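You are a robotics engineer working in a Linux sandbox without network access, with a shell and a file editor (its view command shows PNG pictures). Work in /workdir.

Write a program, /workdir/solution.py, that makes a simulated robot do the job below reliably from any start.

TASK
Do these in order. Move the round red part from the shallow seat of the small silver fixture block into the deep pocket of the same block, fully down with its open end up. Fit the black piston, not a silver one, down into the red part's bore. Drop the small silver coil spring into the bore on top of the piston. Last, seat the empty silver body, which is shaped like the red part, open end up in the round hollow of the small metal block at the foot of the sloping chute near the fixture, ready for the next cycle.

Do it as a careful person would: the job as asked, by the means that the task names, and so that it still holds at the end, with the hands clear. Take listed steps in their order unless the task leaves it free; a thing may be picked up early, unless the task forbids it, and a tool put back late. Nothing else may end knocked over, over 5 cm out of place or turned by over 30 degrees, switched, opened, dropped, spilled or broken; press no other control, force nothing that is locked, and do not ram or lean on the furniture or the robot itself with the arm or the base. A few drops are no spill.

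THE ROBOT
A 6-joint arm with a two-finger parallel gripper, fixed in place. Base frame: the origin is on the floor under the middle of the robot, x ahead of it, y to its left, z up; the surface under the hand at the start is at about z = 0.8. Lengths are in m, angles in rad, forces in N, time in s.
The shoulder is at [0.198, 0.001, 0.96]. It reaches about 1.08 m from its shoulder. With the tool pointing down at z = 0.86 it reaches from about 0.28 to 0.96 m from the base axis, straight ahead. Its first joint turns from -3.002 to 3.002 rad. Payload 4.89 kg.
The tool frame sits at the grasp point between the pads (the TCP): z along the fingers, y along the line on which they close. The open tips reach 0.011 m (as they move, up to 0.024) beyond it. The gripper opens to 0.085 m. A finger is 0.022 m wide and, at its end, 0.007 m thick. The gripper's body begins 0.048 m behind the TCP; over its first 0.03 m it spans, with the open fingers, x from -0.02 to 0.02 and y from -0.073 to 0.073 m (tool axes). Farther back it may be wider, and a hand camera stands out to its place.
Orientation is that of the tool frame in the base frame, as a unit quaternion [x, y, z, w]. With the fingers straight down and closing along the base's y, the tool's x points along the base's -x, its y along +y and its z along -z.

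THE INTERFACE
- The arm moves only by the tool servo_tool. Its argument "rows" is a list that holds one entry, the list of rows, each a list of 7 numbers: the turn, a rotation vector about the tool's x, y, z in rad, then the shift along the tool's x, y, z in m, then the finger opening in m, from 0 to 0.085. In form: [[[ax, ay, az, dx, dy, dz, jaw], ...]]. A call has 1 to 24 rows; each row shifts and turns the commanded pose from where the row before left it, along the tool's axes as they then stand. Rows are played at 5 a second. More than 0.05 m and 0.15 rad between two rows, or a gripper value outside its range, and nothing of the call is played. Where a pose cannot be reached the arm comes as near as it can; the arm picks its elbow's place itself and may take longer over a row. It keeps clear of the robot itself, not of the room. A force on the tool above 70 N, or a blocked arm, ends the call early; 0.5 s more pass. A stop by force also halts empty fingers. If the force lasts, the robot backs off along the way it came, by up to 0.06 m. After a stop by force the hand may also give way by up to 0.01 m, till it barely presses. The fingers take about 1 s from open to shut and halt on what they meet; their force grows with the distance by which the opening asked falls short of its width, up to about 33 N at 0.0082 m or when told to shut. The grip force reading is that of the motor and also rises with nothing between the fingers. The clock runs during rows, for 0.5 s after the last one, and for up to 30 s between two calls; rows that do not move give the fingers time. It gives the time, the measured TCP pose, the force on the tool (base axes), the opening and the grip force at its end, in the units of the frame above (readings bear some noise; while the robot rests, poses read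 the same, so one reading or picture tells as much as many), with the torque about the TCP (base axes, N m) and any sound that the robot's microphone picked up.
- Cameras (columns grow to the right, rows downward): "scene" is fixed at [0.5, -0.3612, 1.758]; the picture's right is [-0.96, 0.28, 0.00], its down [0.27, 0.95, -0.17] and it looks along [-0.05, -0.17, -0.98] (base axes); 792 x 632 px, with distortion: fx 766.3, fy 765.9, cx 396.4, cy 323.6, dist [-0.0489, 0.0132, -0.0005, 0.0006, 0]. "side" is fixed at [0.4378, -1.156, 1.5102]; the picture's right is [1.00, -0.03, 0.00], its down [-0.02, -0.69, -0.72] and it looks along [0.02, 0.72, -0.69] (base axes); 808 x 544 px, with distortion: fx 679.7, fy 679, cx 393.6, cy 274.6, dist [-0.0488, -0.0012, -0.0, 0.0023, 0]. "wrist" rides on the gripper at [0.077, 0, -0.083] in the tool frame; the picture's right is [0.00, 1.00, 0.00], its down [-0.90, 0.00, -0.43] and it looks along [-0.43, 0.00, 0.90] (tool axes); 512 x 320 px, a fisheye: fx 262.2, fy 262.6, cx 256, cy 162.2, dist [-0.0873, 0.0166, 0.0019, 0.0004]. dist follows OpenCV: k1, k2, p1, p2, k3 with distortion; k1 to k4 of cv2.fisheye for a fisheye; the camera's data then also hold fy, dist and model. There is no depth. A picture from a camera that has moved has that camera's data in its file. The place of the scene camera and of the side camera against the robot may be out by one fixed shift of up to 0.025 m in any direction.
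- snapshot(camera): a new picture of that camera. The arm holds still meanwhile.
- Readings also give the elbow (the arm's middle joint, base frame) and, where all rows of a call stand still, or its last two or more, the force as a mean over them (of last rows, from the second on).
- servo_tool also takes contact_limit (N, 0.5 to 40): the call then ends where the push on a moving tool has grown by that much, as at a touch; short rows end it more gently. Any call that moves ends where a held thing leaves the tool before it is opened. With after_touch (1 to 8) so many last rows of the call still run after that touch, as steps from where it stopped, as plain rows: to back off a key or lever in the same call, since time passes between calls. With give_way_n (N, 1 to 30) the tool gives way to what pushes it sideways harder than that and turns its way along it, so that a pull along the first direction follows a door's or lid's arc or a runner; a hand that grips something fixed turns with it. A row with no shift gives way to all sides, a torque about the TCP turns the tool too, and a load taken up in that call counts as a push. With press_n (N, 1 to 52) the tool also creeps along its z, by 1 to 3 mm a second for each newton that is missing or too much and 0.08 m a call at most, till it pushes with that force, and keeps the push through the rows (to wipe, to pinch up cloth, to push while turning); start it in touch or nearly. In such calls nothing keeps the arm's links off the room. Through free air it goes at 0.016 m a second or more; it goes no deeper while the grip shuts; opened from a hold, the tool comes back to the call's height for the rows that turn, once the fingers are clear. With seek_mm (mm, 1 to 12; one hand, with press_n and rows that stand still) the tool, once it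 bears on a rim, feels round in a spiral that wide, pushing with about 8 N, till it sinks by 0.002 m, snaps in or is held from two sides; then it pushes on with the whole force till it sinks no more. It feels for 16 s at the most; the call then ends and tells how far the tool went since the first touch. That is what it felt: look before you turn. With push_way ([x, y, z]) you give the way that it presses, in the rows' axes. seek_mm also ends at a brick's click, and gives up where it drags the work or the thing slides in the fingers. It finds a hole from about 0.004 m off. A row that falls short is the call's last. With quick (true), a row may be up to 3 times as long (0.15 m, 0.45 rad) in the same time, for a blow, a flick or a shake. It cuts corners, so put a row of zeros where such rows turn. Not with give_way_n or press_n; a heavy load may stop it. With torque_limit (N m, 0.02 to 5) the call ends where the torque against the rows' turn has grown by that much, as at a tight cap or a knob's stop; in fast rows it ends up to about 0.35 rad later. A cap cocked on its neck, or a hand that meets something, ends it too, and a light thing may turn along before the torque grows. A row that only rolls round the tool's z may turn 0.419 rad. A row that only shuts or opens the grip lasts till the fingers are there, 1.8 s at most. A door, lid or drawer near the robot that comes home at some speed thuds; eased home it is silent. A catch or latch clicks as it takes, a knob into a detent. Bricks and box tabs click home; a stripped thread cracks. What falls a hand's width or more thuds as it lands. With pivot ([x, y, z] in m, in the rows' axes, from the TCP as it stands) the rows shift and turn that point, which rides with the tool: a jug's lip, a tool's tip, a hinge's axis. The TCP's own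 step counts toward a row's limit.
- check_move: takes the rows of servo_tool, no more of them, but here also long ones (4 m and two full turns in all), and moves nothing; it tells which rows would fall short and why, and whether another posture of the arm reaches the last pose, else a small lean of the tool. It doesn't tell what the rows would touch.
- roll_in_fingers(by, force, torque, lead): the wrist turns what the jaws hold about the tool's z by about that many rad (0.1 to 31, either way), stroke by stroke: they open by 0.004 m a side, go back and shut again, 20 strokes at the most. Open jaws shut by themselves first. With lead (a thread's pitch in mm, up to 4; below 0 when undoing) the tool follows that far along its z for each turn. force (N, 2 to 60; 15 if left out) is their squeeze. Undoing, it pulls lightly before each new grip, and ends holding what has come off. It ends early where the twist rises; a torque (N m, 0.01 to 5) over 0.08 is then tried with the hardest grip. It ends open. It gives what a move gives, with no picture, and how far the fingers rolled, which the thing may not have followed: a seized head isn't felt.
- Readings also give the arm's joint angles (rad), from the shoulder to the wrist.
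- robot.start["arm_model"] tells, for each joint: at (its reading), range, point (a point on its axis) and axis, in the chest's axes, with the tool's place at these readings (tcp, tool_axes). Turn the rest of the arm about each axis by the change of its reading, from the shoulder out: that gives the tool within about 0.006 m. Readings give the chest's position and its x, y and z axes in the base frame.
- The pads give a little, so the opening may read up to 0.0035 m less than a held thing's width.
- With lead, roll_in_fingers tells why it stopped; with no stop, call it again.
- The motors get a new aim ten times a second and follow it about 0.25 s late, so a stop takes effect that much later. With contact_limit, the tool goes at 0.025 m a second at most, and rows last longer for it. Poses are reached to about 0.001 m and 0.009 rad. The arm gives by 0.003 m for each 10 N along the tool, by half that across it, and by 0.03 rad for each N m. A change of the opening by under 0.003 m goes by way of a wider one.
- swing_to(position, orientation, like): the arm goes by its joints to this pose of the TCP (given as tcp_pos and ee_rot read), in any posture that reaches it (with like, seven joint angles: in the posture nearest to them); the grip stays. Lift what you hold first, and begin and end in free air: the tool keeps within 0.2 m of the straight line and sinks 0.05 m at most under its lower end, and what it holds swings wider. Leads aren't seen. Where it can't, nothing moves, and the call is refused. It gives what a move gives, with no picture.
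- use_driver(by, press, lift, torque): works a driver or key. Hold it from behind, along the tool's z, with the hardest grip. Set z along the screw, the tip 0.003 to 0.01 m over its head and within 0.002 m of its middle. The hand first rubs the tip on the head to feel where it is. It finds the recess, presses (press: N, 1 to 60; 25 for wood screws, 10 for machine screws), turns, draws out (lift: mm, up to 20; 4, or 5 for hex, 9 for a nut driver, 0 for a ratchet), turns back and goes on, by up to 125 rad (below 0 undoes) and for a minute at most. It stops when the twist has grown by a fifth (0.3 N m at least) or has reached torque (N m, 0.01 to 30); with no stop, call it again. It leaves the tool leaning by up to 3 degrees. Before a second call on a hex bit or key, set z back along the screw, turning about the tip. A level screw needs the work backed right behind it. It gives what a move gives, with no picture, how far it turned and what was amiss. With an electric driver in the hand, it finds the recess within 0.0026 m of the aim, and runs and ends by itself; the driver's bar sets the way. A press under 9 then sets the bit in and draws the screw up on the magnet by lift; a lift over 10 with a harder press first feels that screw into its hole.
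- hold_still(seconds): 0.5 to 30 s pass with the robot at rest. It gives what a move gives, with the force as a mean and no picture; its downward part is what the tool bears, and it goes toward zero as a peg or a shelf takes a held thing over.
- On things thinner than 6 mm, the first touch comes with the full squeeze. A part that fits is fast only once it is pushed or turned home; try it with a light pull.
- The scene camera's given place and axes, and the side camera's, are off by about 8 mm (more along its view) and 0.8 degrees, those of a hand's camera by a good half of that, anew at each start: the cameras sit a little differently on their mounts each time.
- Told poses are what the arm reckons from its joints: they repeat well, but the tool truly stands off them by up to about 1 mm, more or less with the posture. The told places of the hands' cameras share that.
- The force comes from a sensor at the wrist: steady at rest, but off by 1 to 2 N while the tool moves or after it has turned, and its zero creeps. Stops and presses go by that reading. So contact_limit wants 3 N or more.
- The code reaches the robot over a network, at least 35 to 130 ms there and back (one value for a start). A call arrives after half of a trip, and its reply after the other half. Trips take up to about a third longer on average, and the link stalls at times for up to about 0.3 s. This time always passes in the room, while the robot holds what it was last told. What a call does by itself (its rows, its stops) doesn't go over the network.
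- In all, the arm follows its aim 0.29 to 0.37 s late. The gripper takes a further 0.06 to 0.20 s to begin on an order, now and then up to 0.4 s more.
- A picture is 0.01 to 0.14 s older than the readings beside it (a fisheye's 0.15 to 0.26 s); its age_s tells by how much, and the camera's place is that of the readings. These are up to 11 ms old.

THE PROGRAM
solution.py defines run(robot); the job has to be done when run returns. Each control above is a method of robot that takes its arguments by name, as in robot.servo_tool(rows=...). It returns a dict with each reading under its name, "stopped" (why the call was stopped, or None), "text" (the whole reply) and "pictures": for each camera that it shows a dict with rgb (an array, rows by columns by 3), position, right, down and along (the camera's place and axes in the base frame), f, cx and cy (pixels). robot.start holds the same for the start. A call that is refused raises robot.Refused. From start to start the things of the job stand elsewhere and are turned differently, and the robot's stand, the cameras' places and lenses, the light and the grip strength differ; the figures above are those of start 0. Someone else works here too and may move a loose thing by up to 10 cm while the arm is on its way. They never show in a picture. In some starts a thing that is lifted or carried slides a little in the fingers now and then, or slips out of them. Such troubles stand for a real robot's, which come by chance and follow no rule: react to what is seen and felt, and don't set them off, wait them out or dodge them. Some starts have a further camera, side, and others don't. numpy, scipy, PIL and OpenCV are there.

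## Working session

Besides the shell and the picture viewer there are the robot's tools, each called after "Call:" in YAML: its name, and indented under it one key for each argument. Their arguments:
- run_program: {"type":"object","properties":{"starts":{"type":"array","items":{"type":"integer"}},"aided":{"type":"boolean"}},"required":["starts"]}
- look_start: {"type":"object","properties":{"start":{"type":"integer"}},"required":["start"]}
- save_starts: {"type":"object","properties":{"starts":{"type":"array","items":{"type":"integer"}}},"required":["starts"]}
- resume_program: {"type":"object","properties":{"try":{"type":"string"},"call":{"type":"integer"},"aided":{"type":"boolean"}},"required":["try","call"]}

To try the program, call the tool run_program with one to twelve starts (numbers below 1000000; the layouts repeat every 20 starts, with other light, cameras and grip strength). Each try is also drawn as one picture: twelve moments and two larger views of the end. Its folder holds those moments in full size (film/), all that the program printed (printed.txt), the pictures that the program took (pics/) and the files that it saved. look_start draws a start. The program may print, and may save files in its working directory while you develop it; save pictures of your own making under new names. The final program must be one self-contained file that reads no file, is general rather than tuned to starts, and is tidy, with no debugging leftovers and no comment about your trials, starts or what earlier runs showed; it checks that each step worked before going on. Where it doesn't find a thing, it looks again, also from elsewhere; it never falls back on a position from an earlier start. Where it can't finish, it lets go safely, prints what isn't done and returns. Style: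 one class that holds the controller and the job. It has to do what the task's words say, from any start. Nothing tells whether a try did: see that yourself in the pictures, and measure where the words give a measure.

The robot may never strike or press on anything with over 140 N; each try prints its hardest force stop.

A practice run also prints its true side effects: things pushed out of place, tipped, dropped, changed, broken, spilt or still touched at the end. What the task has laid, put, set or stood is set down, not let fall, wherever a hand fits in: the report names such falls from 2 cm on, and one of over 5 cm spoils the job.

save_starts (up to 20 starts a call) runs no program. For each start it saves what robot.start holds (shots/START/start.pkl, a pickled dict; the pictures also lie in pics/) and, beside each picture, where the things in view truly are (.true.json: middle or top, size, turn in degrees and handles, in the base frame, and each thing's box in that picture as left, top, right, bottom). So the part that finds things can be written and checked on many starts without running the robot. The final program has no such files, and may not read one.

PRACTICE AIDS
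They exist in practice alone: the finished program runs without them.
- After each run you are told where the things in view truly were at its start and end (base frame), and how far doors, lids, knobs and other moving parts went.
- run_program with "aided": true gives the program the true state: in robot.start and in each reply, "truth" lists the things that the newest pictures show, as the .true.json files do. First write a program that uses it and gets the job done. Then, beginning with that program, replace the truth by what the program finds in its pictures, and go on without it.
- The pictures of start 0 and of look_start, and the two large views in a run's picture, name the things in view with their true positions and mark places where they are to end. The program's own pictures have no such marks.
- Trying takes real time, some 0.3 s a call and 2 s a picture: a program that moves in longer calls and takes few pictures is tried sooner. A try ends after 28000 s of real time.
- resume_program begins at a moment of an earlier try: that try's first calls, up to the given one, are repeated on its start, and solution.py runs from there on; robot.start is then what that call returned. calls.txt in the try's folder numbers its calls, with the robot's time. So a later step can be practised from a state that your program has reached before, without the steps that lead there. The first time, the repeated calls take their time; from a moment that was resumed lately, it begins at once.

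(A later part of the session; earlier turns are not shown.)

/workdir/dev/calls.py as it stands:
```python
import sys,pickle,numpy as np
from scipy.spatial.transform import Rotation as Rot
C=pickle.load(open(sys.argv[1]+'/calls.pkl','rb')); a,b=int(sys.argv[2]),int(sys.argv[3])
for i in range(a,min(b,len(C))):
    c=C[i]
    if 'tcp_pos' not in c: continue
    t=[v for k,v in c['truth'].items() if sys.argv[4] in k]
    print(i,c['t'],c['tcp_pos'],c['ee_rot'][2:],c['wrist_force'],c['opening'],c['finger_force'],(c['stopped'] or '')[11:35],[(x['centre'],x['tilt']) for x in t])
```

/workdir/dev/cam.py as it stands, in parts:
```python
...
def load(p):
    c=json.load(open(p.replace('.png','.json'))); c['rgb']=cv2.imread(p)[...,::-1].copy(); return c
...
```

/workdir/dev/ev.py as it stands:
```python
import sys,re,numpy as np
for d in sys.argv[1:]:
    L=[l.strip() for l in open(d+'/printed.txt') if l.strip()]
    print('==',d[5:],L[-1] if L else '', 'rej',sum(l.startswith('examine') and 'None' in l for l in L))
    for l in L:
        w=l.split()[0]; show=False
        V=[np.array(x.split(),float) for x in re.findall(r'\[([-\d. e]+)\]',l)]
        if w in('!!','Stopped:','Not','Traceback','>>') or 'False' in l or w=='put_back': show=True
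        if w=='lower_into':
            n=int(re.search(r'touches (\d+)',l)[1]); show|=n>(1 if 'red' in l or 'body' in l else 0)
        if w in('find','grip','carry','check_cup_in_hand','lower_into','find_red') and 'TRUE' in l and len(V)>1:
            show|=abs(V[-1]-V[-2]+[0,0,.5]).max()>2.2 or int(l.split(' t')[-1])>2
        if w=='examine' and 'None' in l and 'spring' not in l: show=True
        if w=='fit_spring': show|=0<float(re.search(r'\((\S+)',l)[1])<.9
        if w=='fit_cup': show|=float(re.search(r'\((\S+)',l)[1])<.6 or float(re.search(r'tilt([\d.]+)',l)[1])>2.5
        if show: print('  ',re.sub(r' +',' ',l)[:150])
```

Call:
run_program:
  starts: [100,101,102,103,104,105,106,107,108,109,110,113]
  aided: true

```text
start 100: the program ran to its end; ended at 299 s after 186 calls; force stops 0; side effects: none; picture: runs/011_start100/film.png
truly, at the start (base frame, m): red disc part middle [0.57, -0.647, 0.839], turned -135.0 degrees; deep fixture pocket top [0.604, -0.614, 0.814], turned -135.0 degrees; wide plastic piston middle [0.567, -0.269, 0.809], turned 54.0 degrees; bore of the red disc part top [0.57, -0.647, 0.829], turned -135.0 degrees; coil spring middle [0.221, -0.678, 0.806], turned -124.0 degrees; wide-bore cylinder body middle [0.198, -0.738, 0.812], turned -34.0 degrees; pick-up nest top [0.703, -0.538, 0.83], turned 9.0 degrees; upper coils middle [0.221, -0.678, 0.814], slid to 0.0 (shut 0.0, open 0.008); narrow aluminium piston middle [0.457, -0.351, 0.809], turned -135.0 degrees; spring feeder slide middle [0.457, -0.774, 0.826], slid to 0.0 (shut 0.0, open 0.066)
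truly, at the end (base frame, m): red disc part middle [0.603, -0.613, 0.826], turned -135.0 degrees; deep fixture pocket top [0.604, -0.614, 0.814], turned -135.0 degrees; wide plastic piston middle [0.604, -0.614, 0.825], turned 61.0 degrees; bore of the red disc part top [0.603, -0.613, 0.816], turned -135.0 degrees; coil spring middle [0.605, -0.614, 0.825], turned -124.0 degrees; wide-bore cylinder body middle [0.703, -0.538, 0.842], turned 18.0 degrees; pick-up nest top [0.703, -0.538, 0.83], turned 9.0 degrees; narrow aluminium piston middle [0.457, -0.351, 0.809], turned -135.0 degrees; upper coils middle [0.605, -0.614, 0.833], slid to 0.0 (shut 0.0, open 0.008); clamp knob middle [0.842, -0.495, 0.818], turned to 0.0 degrees (shut 0.0, open 180.0)
truly, parts that move: upper coils slides from 0 (shut) to 8 (open) mm: 0 at the start, 0 to 0 on the way, 0 at the end; spring feeder slide slides from 0 (shut) to 66 (open) mm: 0 at the start, 0 to 0 on the way, 0 at the end; clamp knob turns from 0 (shut) to 180 (open) degrees: 0 at the start, 0 to 0 on the way, 0 at the end; slotted stop bar slides from 0 (shut) to 40 (open) mm: 0 at the start, 0 to 0 on the way, 0 at the end; cap pusher slides from 0 (shut) to 83 (open) mm: 0 at the start, 0 to 0 on the way, 0 at the end; height probe slides from 0 (shut) to 64 (open) mm: 0 at the start, 0 to 0 on the way, 0 at the end

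start 101: the program ran to its end; ended at 219 s after 151 calls; force stops 0; side effects: none; picture: runs/011_start101/film.png
truly, at the start (base frame, m): red disc part middle [0.57, -0.718, 0.839], turned -135.0 degrees; deep fixture pocket top [0.604, -0.685, 0.814], turned -135.0 degrees; wide plastic piston middle [0.38, -0.5, 0.809], turned 25.0 degrees; bore of the red disc part top [0.57, -0.718, 0.829], turned -135.0 degrees; coil spring middle [0.341, -0.619, 0.806], turned -32.0 degrees; wide-bore cylinder body middle [0.213, -0.503, 0.812], turned -35.0 degrees; pick-up nest top [0.703, -0.609, 0.83], turned 9.0 degrees
truly, at the end (base frame, m): red disc part middle [0.59, -0.672, 0.843], turned -118.0 degrees; deep fixture pocket top [0.604, -0.685, 0.814], turned -135.0 degrees; wide plastic piston middle [0.589, -0.672, 0.841], turned 50.0 degrees; bore of the red disc part top [0.59, -0.672, 0.832], turned -118.0 degrees; coil spring middle [0.341, -0.619, 0.806], turned -32.0 degrees; wide-bore cylinder body middle [0.213, -0.503, 0.812], turned -35.0 degrees; pick-up nest top [0.703, -0.609, 0.83], turned 9.0 degrees; narrow aluminium piston middle [0.47, -0.329, 0.809], turned -135.0 degrees; height probe middle [0.976, -0.382, 0.897], slid to 0.0 (shut 0.0, open 0.064); slotted stop bar middle [0.872, -0.535, 0.806], slid to 0.0 (shut 0.0, open 0.04); clamp knob middle [0.842, -0.566, 0.818], turned to 0.0 degrees (shut 0.0, open 180.0)
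truly, parts that move: upper coils slides from 0 (shut) to 8 (open) mm: 0 at the start, 0 to 0 on the way, 0 at the end; spring feeder slide slides from 0 (shut) to 66 (open) mm: 0 at the start, 0 to 0 on the way, 0 at the end; clamp knob turns from 0 (shut) to 180 (open) degrees: 0 at the start, 0 to 0 on the way, 0 at the end; slotted stop bar slides from 0 (shut) to 40 (open) mm: 0 at the start, 0 to 0 on the way, 0 at the end; height probe slides from 0 (shut) to 64 (open) mm: 0 at the start, 0 to 0 on the way, 0 at the end; cap pusher slides from 0 (shut) to 83 (open) mm: 0 at the start, 0 to 0 on the way, 0 at the end; press ram slides from 0 (shut) to 40 (open) mm: 0 at the start, 0 to 0 on the way, 0 at the end; press lever turns from 0 (shut) to 100 (open) degrees: -0 at the start, -0 to -0 on the way, -0 at the end

start 102: the program ran to its end; ended at 268 s after 174 calls; force stops 0; side effects: none; picture: runs/011_start102/film.png
truly, at the start (base frame, m): red disc part middle [0.534, -0.683, 0.839], turned -135.0 degrees; deep fixture pocket top [0.568, -0.649, 0.814], turned -135.0 degrees; wide plastic piston middle [0.521, -0.367, 0.809], turned 71.0 degrees; bore of the red disc part top [0.534, -0.683, 0.829], turned -135.0 degrees; coil spring middle [0.351, -0.3, 0.806], turned 158.0 degrees; wide-bore cylinder body middle [0.113, -0.618, 0.812], turned -60.0 degrees; pick-up nest top [0.667, -0.574, 0.83], turned 9.0 degrees
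truly, at the end (base frame, m): red disc part middle [0.568, -0.649, 0.826], turned -134.0 degrees; deep fixture pocket top [0.568, -0.649, 0.814], turned -135.0 degrees; wide plastic piston middle [0.568, -0.65, 0.825], turned 57.0 degrees; bore of the red disc part top [0.568, -0.649, 0.816], turned -134.0 degrees; coil spring middle [0.568, -0.65, 0.825], turned 159.0 degrees; wide-bore cylinder body middle [0.669, -0.574, 0.842], turned -6.0 degrees; pick-up nest top [0.667, -0.574, 0.83], turned 9.0 degrees; narrow aluminium piston middle [0.413, -0.396, 0.809], turned -135.0 degrees; upper coils middle [0.568, -0.65, 0.833], slid to 0.0 (shut 0.0, open 0.008); clamp knob middle [0.806, -0.53, 0.818], turned to 0.0 degrees (shut 0.0, open 180.0)
truly, parts that move: upper coils slides from 0 (shut) to 8 (open) mm: 0 at the start, 0 to 0 on the way, 0 at the end; spring feeder slide slides from 0 (shut) to 66 (open) mm: 0 at the start, 0 to 0 on the way, 0 at the end; clamp knob turns from 0 (shut) to 180 (open) degrees: 0 at the start, 0 to 0 on the way, 0 at the end; slotted stop bar slides from 0 (shut) to 40 (open) mm: 0 at the start, 0 to 0 on the way, 0 at the end; height probe slides from 0 (shut) to 64 (open) mm: 0 at the start, 0 to 0 on the way, 0 at the end

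start 103: the program ran to its end; ended at 294 s after 190 calls; force stops 0; side effects: none; picture: runs/011_start103/film.png
truly, at the start (base frame, m): red disc part middle [0.499, -0.718, 0.839], turned -135.0 degrees; deep fixture pocket top [0.533, -0.685, 0.814], turned -135.0 degrees; wide plastic piston middle [0.082, -0.662, 0.809], turned -28.0 degrees; bore of the red disc part top [0.499, -0.718, 0.829], turned -135.0 degrees; coil spring middle [0.269, -0.467, 0.806], turned 135.0 degrees; wide-bore cylinder body middle [0.086, -0.762, 0.812], turned -148.0 degrees; pick-up nest top [0.632, -0.609, 0.83], turned 9.0 degrees
truly, at the end (base frame, m): red disc part middle [0.532, -0.685, 0.826], turned -135.0 degrees; deep fixture pocket top [0.533, -0.685, 0.814], turned -135.0 degrees; wide plastic piston middle [0.532, -0.685, 0.825], turned -32.0 degrees; bore of the red disc part top [0.532, -0.685, 0.816], turned -135.0 degrees; coil spring middle [0.532, -0.685, 0.825], turned 134.0 degrees; wide-bore cylinder body middle [0.633, -0.61, 0.842], turned -88.0 degrees; pick-up nest top [0.632, -0.609, 0.83], turned 9.0 degrees; narrow aluminium piston middle [0.327, -0.481, 0.809], turned -135.0 degrees; upper coils middle [0.532, -0.685, 0.833], slid to 0.0 (shut 0.0, open 0.008); clamp knob middle [0.771, -0.566, 0.818], turned to 0.0 degrees (shut 0.0, open 180.0)
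truly, parts that move: upper coils slides from 0 (shut) to 8 (open) mm: 0 at the start, 0 to 0.1 on the way, 0 at the end; spring feeder slide slides from 0 (shut) to 66 (open) mm: 0 at the start, 0 to 0 on the way, 0 at the end; clamp knob turns from 0 (shut) to 180 (open) degrees: 0 at the start, 0 to 0 on the way, 0 at the end; slotted stop bar slides from 0 (shut) to 40 (open) mm: 0 at the start, 0 to 0 on the way, 0 at the end; height probe slides from 0 (shut) to 64 (open) mm: 0 at the start, 0 to 0 on the way, 0 at the end; cap pusher slides from 0 (shut) to 83 (open) mm: 0 at the start, 0 to 0 on the way, 0 at the end

start 104: the program ran to its end; ended at 288 s after 178 calls; force stops 0; side effects: none; picture: runs/011_start104/film.png
truly, at the start (base frame, m): red disc part middle [0.534, -0.753, 0.839], turned -135.0 degrees; deep fixture pocket top [0.568, -0.72, 0.814], turned -135.0 degrees; wide plastic piston middle [0.081, -0.665, 0.809], turned 58.0 degrees; bore of the red disc part top [0.534, -0.753, 0.829], turned -135.0 degrees; coil spring middle [0.241, -0.543, 0.806], turned 48.0 degrees; wide-bore cylinder body middle [0.165, -0.735, 0.812], turned -21.0 degrees; pick-up nest top [0.667, -0.644, 0.83], turned 9.0 degrees; upper coils middle [0.241, -0.543, 0.814], slid to 0.0 (shut 0.0, open 0.008); narrow aluminium piston middle [0.34, -0.54, 0.809], turned -135.0 degrees
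truly, at the end (base frame, m): red disc part middle [0.568, -0.719, 0.826], turned -135.0 degrees; deep fixture pocket top [0.568, -0.72, 0.814], turned -135.0 degrees; wide plastic piston middle [0.568, -0.719, 0.825], turned 67.0 degrees; bore of the red disc part top [0.568, -0.719, 0.816], turned -135.0 degrees; coil spring middle [0.568, -0.719, 0.825], turned 50.0 degrees; wide-bore cylinder body middle [0.669, -0.644, 0.842], turned 33.0 degrees; pick-up nest top [0.667, -0.644, 0.83], turned 9.0 degrees; narrow aluminium piston middle [0.34, -0.54, 0.809], turned -135.0 degrees; upper coils middle [0.568, -0.719, 0.833], slid to 0.0 (shut 0.0, open 0.008); clamp knob middle [0.806, -0.601, 0.818], turned to 0.0 degrees (shut 0.0, open 180.0)
truly, parts that move: upper coils slides from 0 (shut) to 8 (open) mm: 0 at the start, 0 to 0 on the way, 0 at the end; spring feeder slide slides from 0 (shut) to 66 (open) mm: 0 at the start, 0 to 0 on the way, 0 at the end; slotted stop bar slides from 0 (shut) to 40 (open) mm: 0 at the start, 0 to 0 on the way, 0 at the end; cap pusher slides from 0 (shut) to 83 (open) mm: 0 at the start, 0 to 0 on the way, 0 at the end; clamp knob turns from 0 (shut) to 180 (open) degrees: 0 at the start, 0 to 0 on the way, 0 at the end; height probe slides from 0 (shut) to 64 (open) mm: 0 at the start, 0 to 0 on the way, 0 at the end

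start 105: the program ran to its end; ended at 256 s after 164 calls; force stops 0; side effects: none; picture: runs/011_start105/film.png
truly, at the start (base frame, m): red disc part middle [0.499, -0.718, 0.839], turned -135.0 degrees; deep fixture pocket top [0.533, -0.685, 0.814], turned -135.0 degrees; wide plastic piston middle [0.411, -0.33, 0.809], turned 32.0 degrees; bore of the red disc part top [0.499, -0.718, 0.829], turned -135.0 degrees; coil spring middle [0.463, -0.46, 0.806], turned -74.0 degrees; wide-bore cylinder body middle [0.255, -0.63, 0.812], turned 108.0 degrees; pick-up nest top [0.632, -0.609, 0.83], turned 9.0 degrees; upper coils middle [0.463, -0.46, 0.814], slid to 0.0 (shut 0.0, open 0.008)
truly, at the end (base frame, m): red disc part middle [0.532, -0.685, 0.826], turned -134.0 degrees; deep fixture pocket top [0.533, -0.685, 0.814], turned -135.0 degrees; wide plastic piston middle [0.532, -0.685, 0.825], turned 23.0 degrees; bore of the red disc part top [0.532, -0.685, 0.816], turned -134.0 degrees; coil spring middle [0.533, -0.686, 0.825], turned -81.0 degrees; wide-bore cylinder body middle [0.633, -0.609, 0.842], turned 162.0 degrees; pick-up nest top [0.632, -0.609, 0.83], turned 9.0 degrees; narrow aluminium piston middle [0.492, -0.317, 0.809], turned -135.0 degrees; upper coils middle [0.533, -0.686, 0.833], slid to 0.0 (shut 0.0, open 0.008); clamp knob middle [0.771, -0.566, 0.818], turned to 0.0 degrees (shut 0.0, open 180.0)
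truly, parts that move: upper coils slides from 0 (shut) to 8 (open) mm: 0 at the start, 0 to 0.1 on the way, 0 at the end; spring feeder slide slides from 0 (shut) to 66 (open) mm: 0 at the start, 0 to 0 on the way, 0 at the end; clamp knob turns from 0 (shut) to 180 (open) degrees: 0 at the start, 0 to 0 on the way, 0 at the end; slotted stop bar slides from 0 (shut) to 40 (open) mm: 0 at the start, 0 to 0 on the way, 0 at the end; height probe slides from 0 (shut) to 64 (open) mm: 0 at the start, 0 to 0 on the way, 0 at the end

start 106: the program ran to its end; ended at 280 s after 175 calls; force stops 0; side effects: none; picture: runs/011_start106/film.png
truly, at the start (base frame, m): red disc part middle [0.499, -0.718, 0.839], turned -135.0 degrees; deep fixture pocket top [0.533, -0.685, 0.814], turned -135.0 degrees; wide plastic piston middle [0.368, -0.472, 0.809], turned -134.0 degrees; bore of the red disc part top [0.499, -0.718, 0.829], turned -135.0 degrees; coil spring middle [0.277, -0.661, 0.806], turned -130.0 degrees; wide-bore cylinder body middle [0.087, -0.777, 0.812], turned -10.0 degrees; pick-up nest top [0.632, -0.609, 0.83], turned 9.0 degrees; narrow aluminium piston middle [0.382, -0.427, 0.809], turned -135.0 degrees; height probe middle [0.905, -0.382, 0.897], slid to 0.0 (shut 0.0, open 0.064)
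truly, at the end (base frame, m): red disc part middle [0.533, -0.684, 0.826], turned -135.0 degrees; deep fixture pocket top [0.533, -0.685, 0.814], turned -135.0 degrees; wide plastic piston middle [0.533, -0.684, 0.825], turned -132.0 degrees; bore of the red disc part top [0.533, -0.684, 0.816], turned -135.0 degrees; coil spring middle [0.534, -0.684, 0.825], turned -124.0 degrees; wide-bore cylinder body middle [0.633, -0.609, 0.842], turned 50.0 degrees; pick-up nest top [0.632, -0.609, 0.83], turned 9.0 degrees; narrow aluminium piston middle [0.382, -0.427, 0.809], turned -135.0 degrees; upper coils middle [0.534, -0.684, 0.833], slid to 0.0 (shut 0.0, open 0.008); clamp knob middle [0.771, -0.566, 0.818], turned to 0.0 degrees (shut 0.0, open 180.0)
truly, parts that move: height probe slides from 0 (shut) to 64 (open) mm: 0 at the start, 0 to 0 on the way, 0 at the end; upper coils slides from 0 (shut) to 8 (open) mm: 0 at the start, 0 to 0 on the way, 0 at the end; spring feeder slide slides from 0 (shut) to 66 (open) mm: 0 at the start, 0 to 0 on the way, 0 at the end; clamp knob turns from 0 (shut) to 180 (open) degrees: 0 at the start, 0 to 0 on the way, 0 at the end; slotted stop bar slides from 0 (shut) to 40 (open) mm: 0 at the start, 0 to 0 on the way, 0 at the end; cap pusher slides from 0 (shut) to 83 (open) mm: 0 at the start, 0 to 0 on the way, 0 at the end

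start 107: the program ran to its end; ended at 256 s after 163 calls; force stops 0; side effects: none; picture: runs/011_start107/film.png
truly, at the start (base frame, m): red disc part middle [0.534, -0.683, 0.839], turned -135.0 degrees; deep fixture pocket top [0.568, -0.649, 0.814], turned -135.0 degrees; wide plastic piston middle [0.455, -0.204, 0.809], turned 150.0 degrees; bore of the red disc part top [0.534, -0.683, 0.829], turned -135.0 degrees; coil spring middle [0.278, -0.575, 0.806], turned 101.0 degrees; wide-bore cylinder body middle [0.11, -0.687, 0.812], turned 120.0 degrees; pick-up nest top [0.667, -0.574, 0.83], turned 9.0 degrees; narrow aluminium piston middle [0.442, -0.301, 0.809], turned -135.0 degrees; height probe middle [0.94, -0.346, 0.897], slid to 0.0 (shut 0.0, open 0.064); clamp knob middle [0.806, -0.531, 0.818], turned to 0.0 degrees (shut 0.0, open 180.0)
truly, at the end (base frame, m): red disc part middle [0.568, -0.65, 0.826], turned -135.0 degrees; deep fixture pocket top [0.568, -0.649, 0.814], turned -135.0 degrees; wide plastic piston middle [0.568, -0.649, 0.825], turned 146.0 degrees; bore of the red disc part top [0.568, -0.65, 0.816], turned -135.0 degrees; wide-bore cylinder body middle [0.669, -0.574, 0.842], turned 175.0 degrees; pick-up nest top [0.667, -0.574, 0.83], turned 9.0 degrees; narrow aluminium piston middle [0.442, -0.301, 0.809], turned -135.0 degrees; upper coils middle [0.568, -0.65, 0.833], slid to 0.0 (shut 0.0, open 0.008); clamp knob middle [0.806, -0.531, 0.818], turned to 0.0 degrees (shut 0.0, open 180.0)
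truly, parts that move: height probe slides from 0 (shut) to 64 (open) mm: 0 at the start, 0 to 0 on the way, 0 at the end; clamp knob turns from 0 (shut) to 180 (open) degrees: 0 at the start, 0 to 0 on the way, 0 at the end; upper coils slides from 0 (shut) to 8 (open) mm: 0 at the start, 0 to 0.1 on the way, 0 at the end; spring feeder slide slides from 0 (shut) to 66 (open) mm: 0 at the start, 0 to 0 on the way, 0 at the end; slotted stop bar slides from 0 (shut) to 40 (open) mm: 0 at the start, 0 to 0 on the way, 0 at the end

start 108: the program ran to its end; ended at 291 s after 182 calls; force stops 0; side effects: none; picture: runs/011_start108/film.png
truly, at the start (base frame, m): red disc part middle [0.499, -0.718, 0.839], turned -135.0 degrees; deep fixture pocket top [0.533, -0.685, 0.814], turned -135.0 degrees; wide plastic piston middle [0.202, -0.638, 0.809], turned -145.0 degrees; bore of the red disc part top [0.499, -0.718, 0.829], turned -135.0 degrees; coil spring middle [0.05, -0.59, 0.806], turned 178.0 degrees; wide-bore cylinder body middle [0.215, -0.721, 0.812], turned -76.0 degrees; pick-up nest top [0.632, -0.609, 0.83], turned 9.0 degrees; narrow aluminium piston middle [0.388, -0.421, 0.809], turned -135.0 degrees
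truly, at the end (base frame, m): red disc part middle [0.532, -0.685, 0.826], turned -136.0 degrees; deep fixture pocket top [0.533, -0.685, 0.814], turned -135.0 degrees; wide plastic piston middle [0.532, -0.684, 0.825], turned -158.0 degrees; bore of the red disc part top [0.532, -0.685, 0.816], turned -136.0 degrees; coil spring middle [0.532, -0.685, 0.825], turned 176.0 degrees; wide-bore cylinder body middle [0.633, -0.61, 0.842], turned -22.0 degrees; pick-up nest top [0.632, -0.609, 0.83], turned 9.0 degrees; narrow aluminium piston middle [0.388, -0.421, 0.809], turned -135.0 degrees; upper coils middle [0.532, -0.685, 0.833], slid to 0.0 (shut 0.0, open 0.008); clamp knob middle [0.771, -0.566, 0.818], turned to 0.0 degrees (shut 0.0, open 180.0)
truly, parts that move: upper coils slides from 0 (shut) to 8 (open) mm: 0 at the start, 0 to 0 on the way, 0 at the end; spring feeder slide slides from 0 (shut) to 66 (open) mm: 0 at the start, 0 to 0 on the way, 0 at the end; clamp knob turns from 0 (shut) to 180 (open) degrees: 0 at the start, 0 to 0 on the way, 0 at the end; slotted stop bar slides from 0 (shut) to 40 (open) mm: 0 at the start, 0 to 0 on the way, 0 at the end; height probe slides from 0 (shut) to 64 (open) mm: 0 at the start, 0 to 0 on the way, 0 at the end; cap pusher slides from 0 (shut) to 83 (open) mm: 0 at the start, 0 to 0 on the way, 0 at the end

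start 109: the program ran to its end; ended at 266 s after 156 calls; force stops 0; side effects: none; picture: runs/011_start109/film.png
truly, at the start (base frame, m): red disc part middle [0.57, -0.647, 0.839], turned -135.0 degrees; deep fixture pocket top [0.604, -0.614, 0.814], turned -135.0 degrees; wide plastic piston middle [0.322, -0.538, 0.809], turned 12.0 degrees; bore of the red disc part top [0.57, -0.647, 0.829], turned -135.0 degrees; coil spring middle [0.581, -0.303, 0.806], turned -98.0 degrees; wide-bore cylinder body middle [0.248, -0.407, 0.812], turned -40.0 degrees; pick-up nest top [0.703, -0.538, 0.83], turned 9.0 degrees; upper coils middle [0.581, -0.303, 0.814], slid to 0.0 (shut 0.0, open 0.008); narrow aluminium piston middle [0.54, -0.328, 0.809], turned -135.0 degrees
truly, at the end (base frame, m): red disc part middle [0.604, -0.613, 0.826], turned -135.0 degrees; deep fixture pocket top [0.604, -0.614, 0.814], turned -135.0 degrees; wide plastic piston middle [0.603, -0.614, 0.825], turned 17.0 degrees; bore of the red disc part top [0.604, -0.613, 0.816], turned -135.0 degrees; coil spring middle [0.602, -0.613, 0.825], turned -102.0 degrees; wide-bore cylinder body middle [0.704, -0.538, 0.842], turned 14.0 degrees; pick-up nest top [0.703, -0.538, 0.83], turned 9.0 degrees; narrow aluminium piston middle [0.54, -0.328, 0.809], turned -135.0 degrees; upper coils middle [0.602, -0.613, 0.833], slid to 0.0 (shut 0.0, open 0.008); clamp knob middle [0.842, -0.495, 0.818], turned to 0.0 degrees (shut 0.0, open 180.0)
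truly, parts that move: upper coils slides from 0 (shut) to 8 (open) mm: 0 at the start, 0 to 0.1 on the way, 0 at the end; spring feeder slide slides from 0 (shut) to 66 (open) mm: 0 at the start, 0 to 0 on the way, 0 at the end; clamp knob turns from 0 (shut) to 180 (open) degrees: 0 at the start, 0 to 0 on the way, 0 at the end; slotted stop bar slides from 0 (shut) to 40 (open) mm: 0 at the start, 0 to 0 on the way, 0 at the end; height probe slides from 0 (shut) to 64 (open) mm: 0 at the start, 0 to 0 on the way, 0 at the end

start 110: the program ran to its end; ended at 311 s after 200 calls; force stops 0; side effects: none; picture: runs/011_start110/film.png
truly, at the start (base frame, m): red disc part middle [0.534, -0.683, 0.839], turned -135.0 degrees; deep fixture pocket top [0.568, -0.649, 0.814], turned -135.0 degrees; wide plastic piston middle [0.313, -0.384, 0.809], turned 126.0 degrees; bore of the red disc part top [0.534, -0.683, 0.829], turned -135.0 degrees; coil spring middle [0.137, -0.798, 0.806], turned 20.0 degrees; wide-bore cylinder body middle [0.233, -0.486, 0.812], turned 112.0 degrees; pick-up nest top [0.667, -0.574, 0.83], turned 9.0 degrees
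truly, at the end (base frame, m): red disc part middle [0.569, -0.649, 0.826], turned -134.0 degrees; deep fixture pocket top [0.568, -0.649, 0.814], turned -135.0 degrees; wide plastic piston middle [0.568, -0.649, 0.825], turned 143.0 degrees; bore of the red disc part top [0.569, -0.649, 0.816], turned -134.0 degrees; coil spring middle [0.568, -0.651, 0.825], turned 20.0 degrees; wide-bore cylinder body middle [0.668, -0.574, 0.842], turned 165.0 degrees; pick-up nest top [0.667, -0.574, 0.83], turned 9.0 degrees; narrow aluminium piston middle [0.338, -0.471, 0.809], turned -135.0 degrees; upper coils middle [0.568, -0.651, 0.833], slid to 0.0 (shut 0.0, open 0.008); clamp knob middle [0.806, -0.53, 0.818], turned to 0.0 degrees (shut 0.0, open 180.0)
truly, parts that move: spring feeder slide slides from 0 (shut) to 66 (open) mm: 0 at the start, 0 to 0 on the way, 0 at the end; upper coils slides from 0 (shut) to 8 (open) mm: 0 at the start, 0 to 0 on the way, 0 at the end; clamp knob turns from 0 (shut) to 180 (open) degrees: 0 at the start, 0 to 0 on the way, 0 at the end; slotted stop bar slides from 0 (shut) to 40 (open) mm: 0 at the start, 0 to 0 on the way, 0 at the end; height probe slides from 0 (shut) to 64 (open) mm: 0 at the start, 0 to 0 on the way, 0 at the end; cap pusher slides from 0 (shut) to 83 (open) mm: 0 at the start, 0 to 0 on the way, 0 at the end

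start 113: the program ran to its end; ended at 279 s after 176 calls; force stops 0; side effects: none; picture: runs/011_start113/film.png
truly, at the start (base frame, m): red disc part middle [0.605, -0.683, 0.839], turned -135.0 degrees; deep fixture pocket top [0.639, -0.649, 0.814], turned -135.0 degrees; wide plastic piston middle [0.551, -0.422, 0.809], turned 109.0 degrees; bore of the red disc part top [0.605, -0.683, 0.829], turned -135.0 degrees; coil spring middle [0.3, -0.431, 0.806], turned -121.0 degrees; wide-bore cylinder body middle [0.193, -0.745, 0.812], turned -76.0 degrees; pick-up nest top [0.738, -0.574, 0.83], turned 9.0 degrees; narrow aluminium piston middle [0.492, -0.388, 0.809], turned -135.0 degrees
truly, at the end (base frame, m): red disc part middle [0.638, -0.649, 0.826], turned -135.0 degrees; deep fixture pocket top [0.639, -0.649, 0.814], turned -135.0 degrees; wide plastic piston middle [0.639, -0.649, 0.825], turned 96.0 degrees; bore of the red disc part top [0.638, -0.649, 0.816], turned -135.0 degrees; coil spring middle [0.638, -0.65, 0.825], turned -126.0 degrees; wide-bore cylinder body middle [0.74, -0.573, 0.842], turned -21.0 degrees; pick-up nest top [0.738, -0.574, 0.83], turned 9.0 degrees; narrow aluminium piston middle [0.492, -0.388, 0.809], turned -135.0 degrees; upper coils middle [0.638, -0.65, 0.833], slid to 0.0 (shut 0.0, open 0.008); clamp knob middle [0.877, -0.53, 0.818], turned to 0.0 degrees (shut 0.0, open 180.0)
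truly, parts that move: upper coils slides from 0 (shut) to 8 (open) mm: 0 at the start, 0 to 0 on the way, 0 at the end; spring feeder slide slides from 0 (shut) to 66 (open) mm: 0 at the start, 0 to 0 on the way, 0 at the end; clamp knob turns from 0 (shut) to 180 (open) degrees: 0 at the start, 0 to 0 on the way, 0 at the end; slotted stop bar slides from 0 (shut) to 40 (open) mm: 0 at the start, 0 to 0 on the way, 0 at the end; height probe slides from 0 (shut) to 64 (open) mm: 0 at the start, 0 to 0 on the way, 0 at the end; cap pusher slides from 0 (shut) to 83 (open) mm: 0 at the start, 0 to 0 on the way, 0 at the end
```

```bash
cd /workdir; python dev/ev.py runs/011* | cut -c1-140 | head -90
```

```text
== 011_start100 END t 299.2 cpu 16 calls 187 views 48 rej 2
   examine black piston #63 v18 -> None TRUE [181. 289.4 -0.6] t0
   carry silver body #165 v44 -> True foot [171.8 -16. 57.7] open 0.0396 TRUE [171.7 -16.1 54.4] t0
== 011_start101 END t 219.0 cpu 10 calls 152 views 48 rej 0
   lower_into black piston #80 v16 -> True touches 1 foot [47. -1.5 24.8] TRUE [46.1 -0.8 24.1] t1
   in_bore black piston #86 v18 -> False TRUE [45.4 19.7 31.1] t0
   Stopped: the black piston was not found
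   Not done: black piston into the bore; spring onto the piston; silver body into the block at the chute
== 011_start102 END t 268.2 cpu 14 calls 175 views 41 rej 1
   lower_into red part #36 v8 -> True touches 1 foot [47.7 -0.2 14.1] TRUE [47.9 0.3 15.8] t0
   grip black piston #66 v16 -> True foot [213.2 233.6 0. ] open 0.0081 TRUE [213.2 233.6 1.8] t0
   carry black piston #70 v16 -> True foot [47.2 -0. 57.6] open 0.0081 TRUE [47.2 -0.4 59.8] t0
   carry spring #112 v27 -> True foot [47.3 0.2 57.4] open 0.0161 TRUE [47.2 -0.4 59.3] t0
   lower_into spring #117 v27 -> True touches 0 foot [46.7 -0.2 29.2] TRUE [47.2 -0.4 31.3] t0
== 011_start103 END t 293.7 cpu 17 calls 191 views 47 rej 2
   fit_cup #151 v39 -> (0.017 [-319.2 275.7 2. ] tilt1.2)
   examine silver body #151 v39 -> None TRUE [-298.1 314.3 -0.6] t0
== 011_start104 END t 288.1 cpu 15 calls 179 views 45 rej 2
== 011_start105 END t 256.3 cpu 13 calls 165 views 38 rej 0
   fit_cup #161 v38 -> (0.741 [170.4 -17.3 30. ] tilt3.1)
== 011_start106 END t 280.4 cpu 15 calls 176 views 42 rej 1
   fit_cup #135 v34 -> (0.098 [-332.5 230.1 0.8] tilt18.0)
   examine silver body #135 v34 -> None TRUE [-420.7 211.8 -0.3] t0
   fit_cup silver body #155 v39 -> (0.738 [172.8 -18.2 56.3] tilt2.8) TRUE [170.2 -16.4 57.7] t1
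== 011_start107 END t 255.6 cpu 13 calls 164 views 38 rej 0
== 011_start108 END t 291.3 cpu 15 calls 183 views 45 rej 2
   !! call 70 stopped in row 5: it sank and bears again, or is held from two sides; the commanded pose i [47. 0.7 59.5]
   lower_into black piston #71 v16 -> True touches 1 foot [47.2 0.4 28.9] TRUE [47. 0.1 28.9] t1
== 011_start109 END t 266.1 cpu 12 calls 157 views 36 rej 0
   fit_cup silver body #139 v33 -> (0.696 [173.2 -18. 55.7] tilt3.1) TRUE [171.9 -16.3 56.4] t1
== 011_start110 END t 311.1 cpu 16 calls 201 views 49 rej 2
   !! call 78 stopped in row 5: it sank and bears again, or is held from two sides; the commanded pose i [48.5 0.3 59.4]
   lower_into black piston #79 v17 -> True touches 1 foot [48.6 0.4 28.7] TRUE [47.8 -0. 27.8] t2
   fit_spring #124 v35 -> (0.896 [-363.2 198.5 0. ] tilt0.0)
== 011_start113 END t 279.1 cpu 14 calls 177 views 43 rej 1
   !! call 72 stopped in row 5: it sank and bears again, or is held from two sides; the commanded pose i [47.4 0.8 59.3]
   lower_into black piston #73 v16 -> True touches 1 foot [47.6 1.5 28.4] TRUE [47.4 0.8 28.2] t0
```

```bash
cd /workdir; python dev/calls.py runs/011_start101 76 86 red; python - <<'E'
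import pickle
C=pickle.load(open('runs/011_start101/calls.pkl','rb'))
for i in (78,79,80,81): print(i,{k:(v if k!='rows' else len(v[0])) for k,v in C[i]['args'].items()},C[i]['text'][:330].replace('\n',' | '))
E
```

```text
76 110.5 [0.6036, -0.6839, 0.8768] [-0.001, 0.0] [-0.6, 0.6, 0.8] 0.0076 41.1  [([0.603, -0.685, 0.826], 0)]
77 111.6 [0.6037, -0.684, 0.8771] [0.003, 0.001] [0.5, 0.7, 0.0] 0.0076 40.6  [([0.603, -0.685, 0.826], 0)]
78 114.2 [0.6034, -0.6835, 0.8703] [0.003, 0.001] [-0.9, -0.5, -0.1] 0.0076 41.1 row 10: the force on the [([0.603, -0.684, 0.826], 0)]
79 132.5 [0.6052, -0.686, 0.8598] [0.002, -0.006] [-6.2, 8.2, 6.4] 0.0076 41.0  [([0.604, -0.686, 0.827], 1)]
80 133.9 [0.6055, -0.6862, 0.8601] [0.003, -0.011] [-4.3, 6.9, -0.7] 0.0076 40.9  [([0.604, -0.686, 0.827], 1)]
81 136.0 [0.6051, -0.6859, 0.8599] [0.003, -0.012] [-1.7, 0.7, -0.5] 0.0205 0.0  [([0.604, -0.686, 0.827], 2)]
82 137.5 [0.6073, -0.6889, 0.8875] [0.0, -0.004] [-1.1, -1.1, -0.4] 0.02 0.0  [([0.606, -0.689, 0.855], 2)]
83 140.7 [0.6505, -0.6397, 0.9003] [-0.004, 0.0] [0.7, 0.6, 0.8] 0.0851 0.1  [([0.59, -0.672, 0.843], 0)]
85 144.2 [0.6047, -0.6857, 0.9003] [-0.003, 0.0] [-1.0, 0.0, -0.5] 0.0851 0.1  [([0.59, -0.672, 0.843], 0)]
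78 {'rows': 14, 'contact_limit': 3.5} t: 114.2 | tcp_pos: [0.6034, -0.6835, 0.8703] | ee_rot: [0.383, 0.924, 0.003, 0.001] | wrist_force: [-0.9, -0.5, -0.1] | wrist_torque: [0.06, -0.15, 0.01] | opening: 0.0076 | finger_force: 41.1 | joint angles: [-1.054, 1.077, 0.0, 0.618, 1.693, 1.564, -0.269] | elbow: [0.2511, -0.3219, 1.1609] | joints allow a turn about the tool's z of: [3.316, 
79 {'rows': 5, 'press_n': 5, 'seek_mm': 5} t: 132.5 | tcp_pos: [0.6052, -0.686, 0.8598] | ee_rot: [0.367, 0.93, 0.002, -0.006] | wrist_force: [-6.2, 8.2, 6.4] | mean force: [-1.34, -0.61, 4.55] | wrist_torque: [0.29, -0.02, -0.01] | opening: 0.0076 | finger_force: 41.0 | joint angles: [-1.052, 1.108, 0.0, 0.583, 1.679, 1.574, -0.298] | elbow: [0.2549, -0.3272, 1.1501] | joints allow a turn 
80 {'rows': 4} t: 133.9 | tcp_pos: [0.6055, -0.6862, 0.8601] | ee_rot: [0.367, 0.93, 0.003, -0.011] | wrist_force: [-4.3, 6.9, -0.7] | wrist_torque: [0.28, 0.04, 0.01] | opening: 0.0076 | finger_force: 40.9 | joint angles: [-1.049, 1.117, 0.0, 0.562, 1.658, 1.58, -0.298] | elbow: [0.2561, -0.328, 1.146] | joints allow a turn about the tool's z of: [3.316, -2.61
81 {'rows': 3} t: 136.0 | tcp_pos: [0.6051, -0.6859, 0.8599] | ee_rot: [0.367, 0.93, 0.003, -0.012] | wrist_force: [-1.7, 0.7, -0.5] | mean force: [-1.73, 0.61, -0.43] | wrist_torque: [0.04, -0.1, 0.0] | opening: 0.0205 | finger_force: 0.0 | joint angles: [-1.051, 1.117, 0.0, 0.562, 1.656, 1.581, -0.298] | elbow: [0.2561, -0.328, 1.146] | joints allow a turn abou
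```

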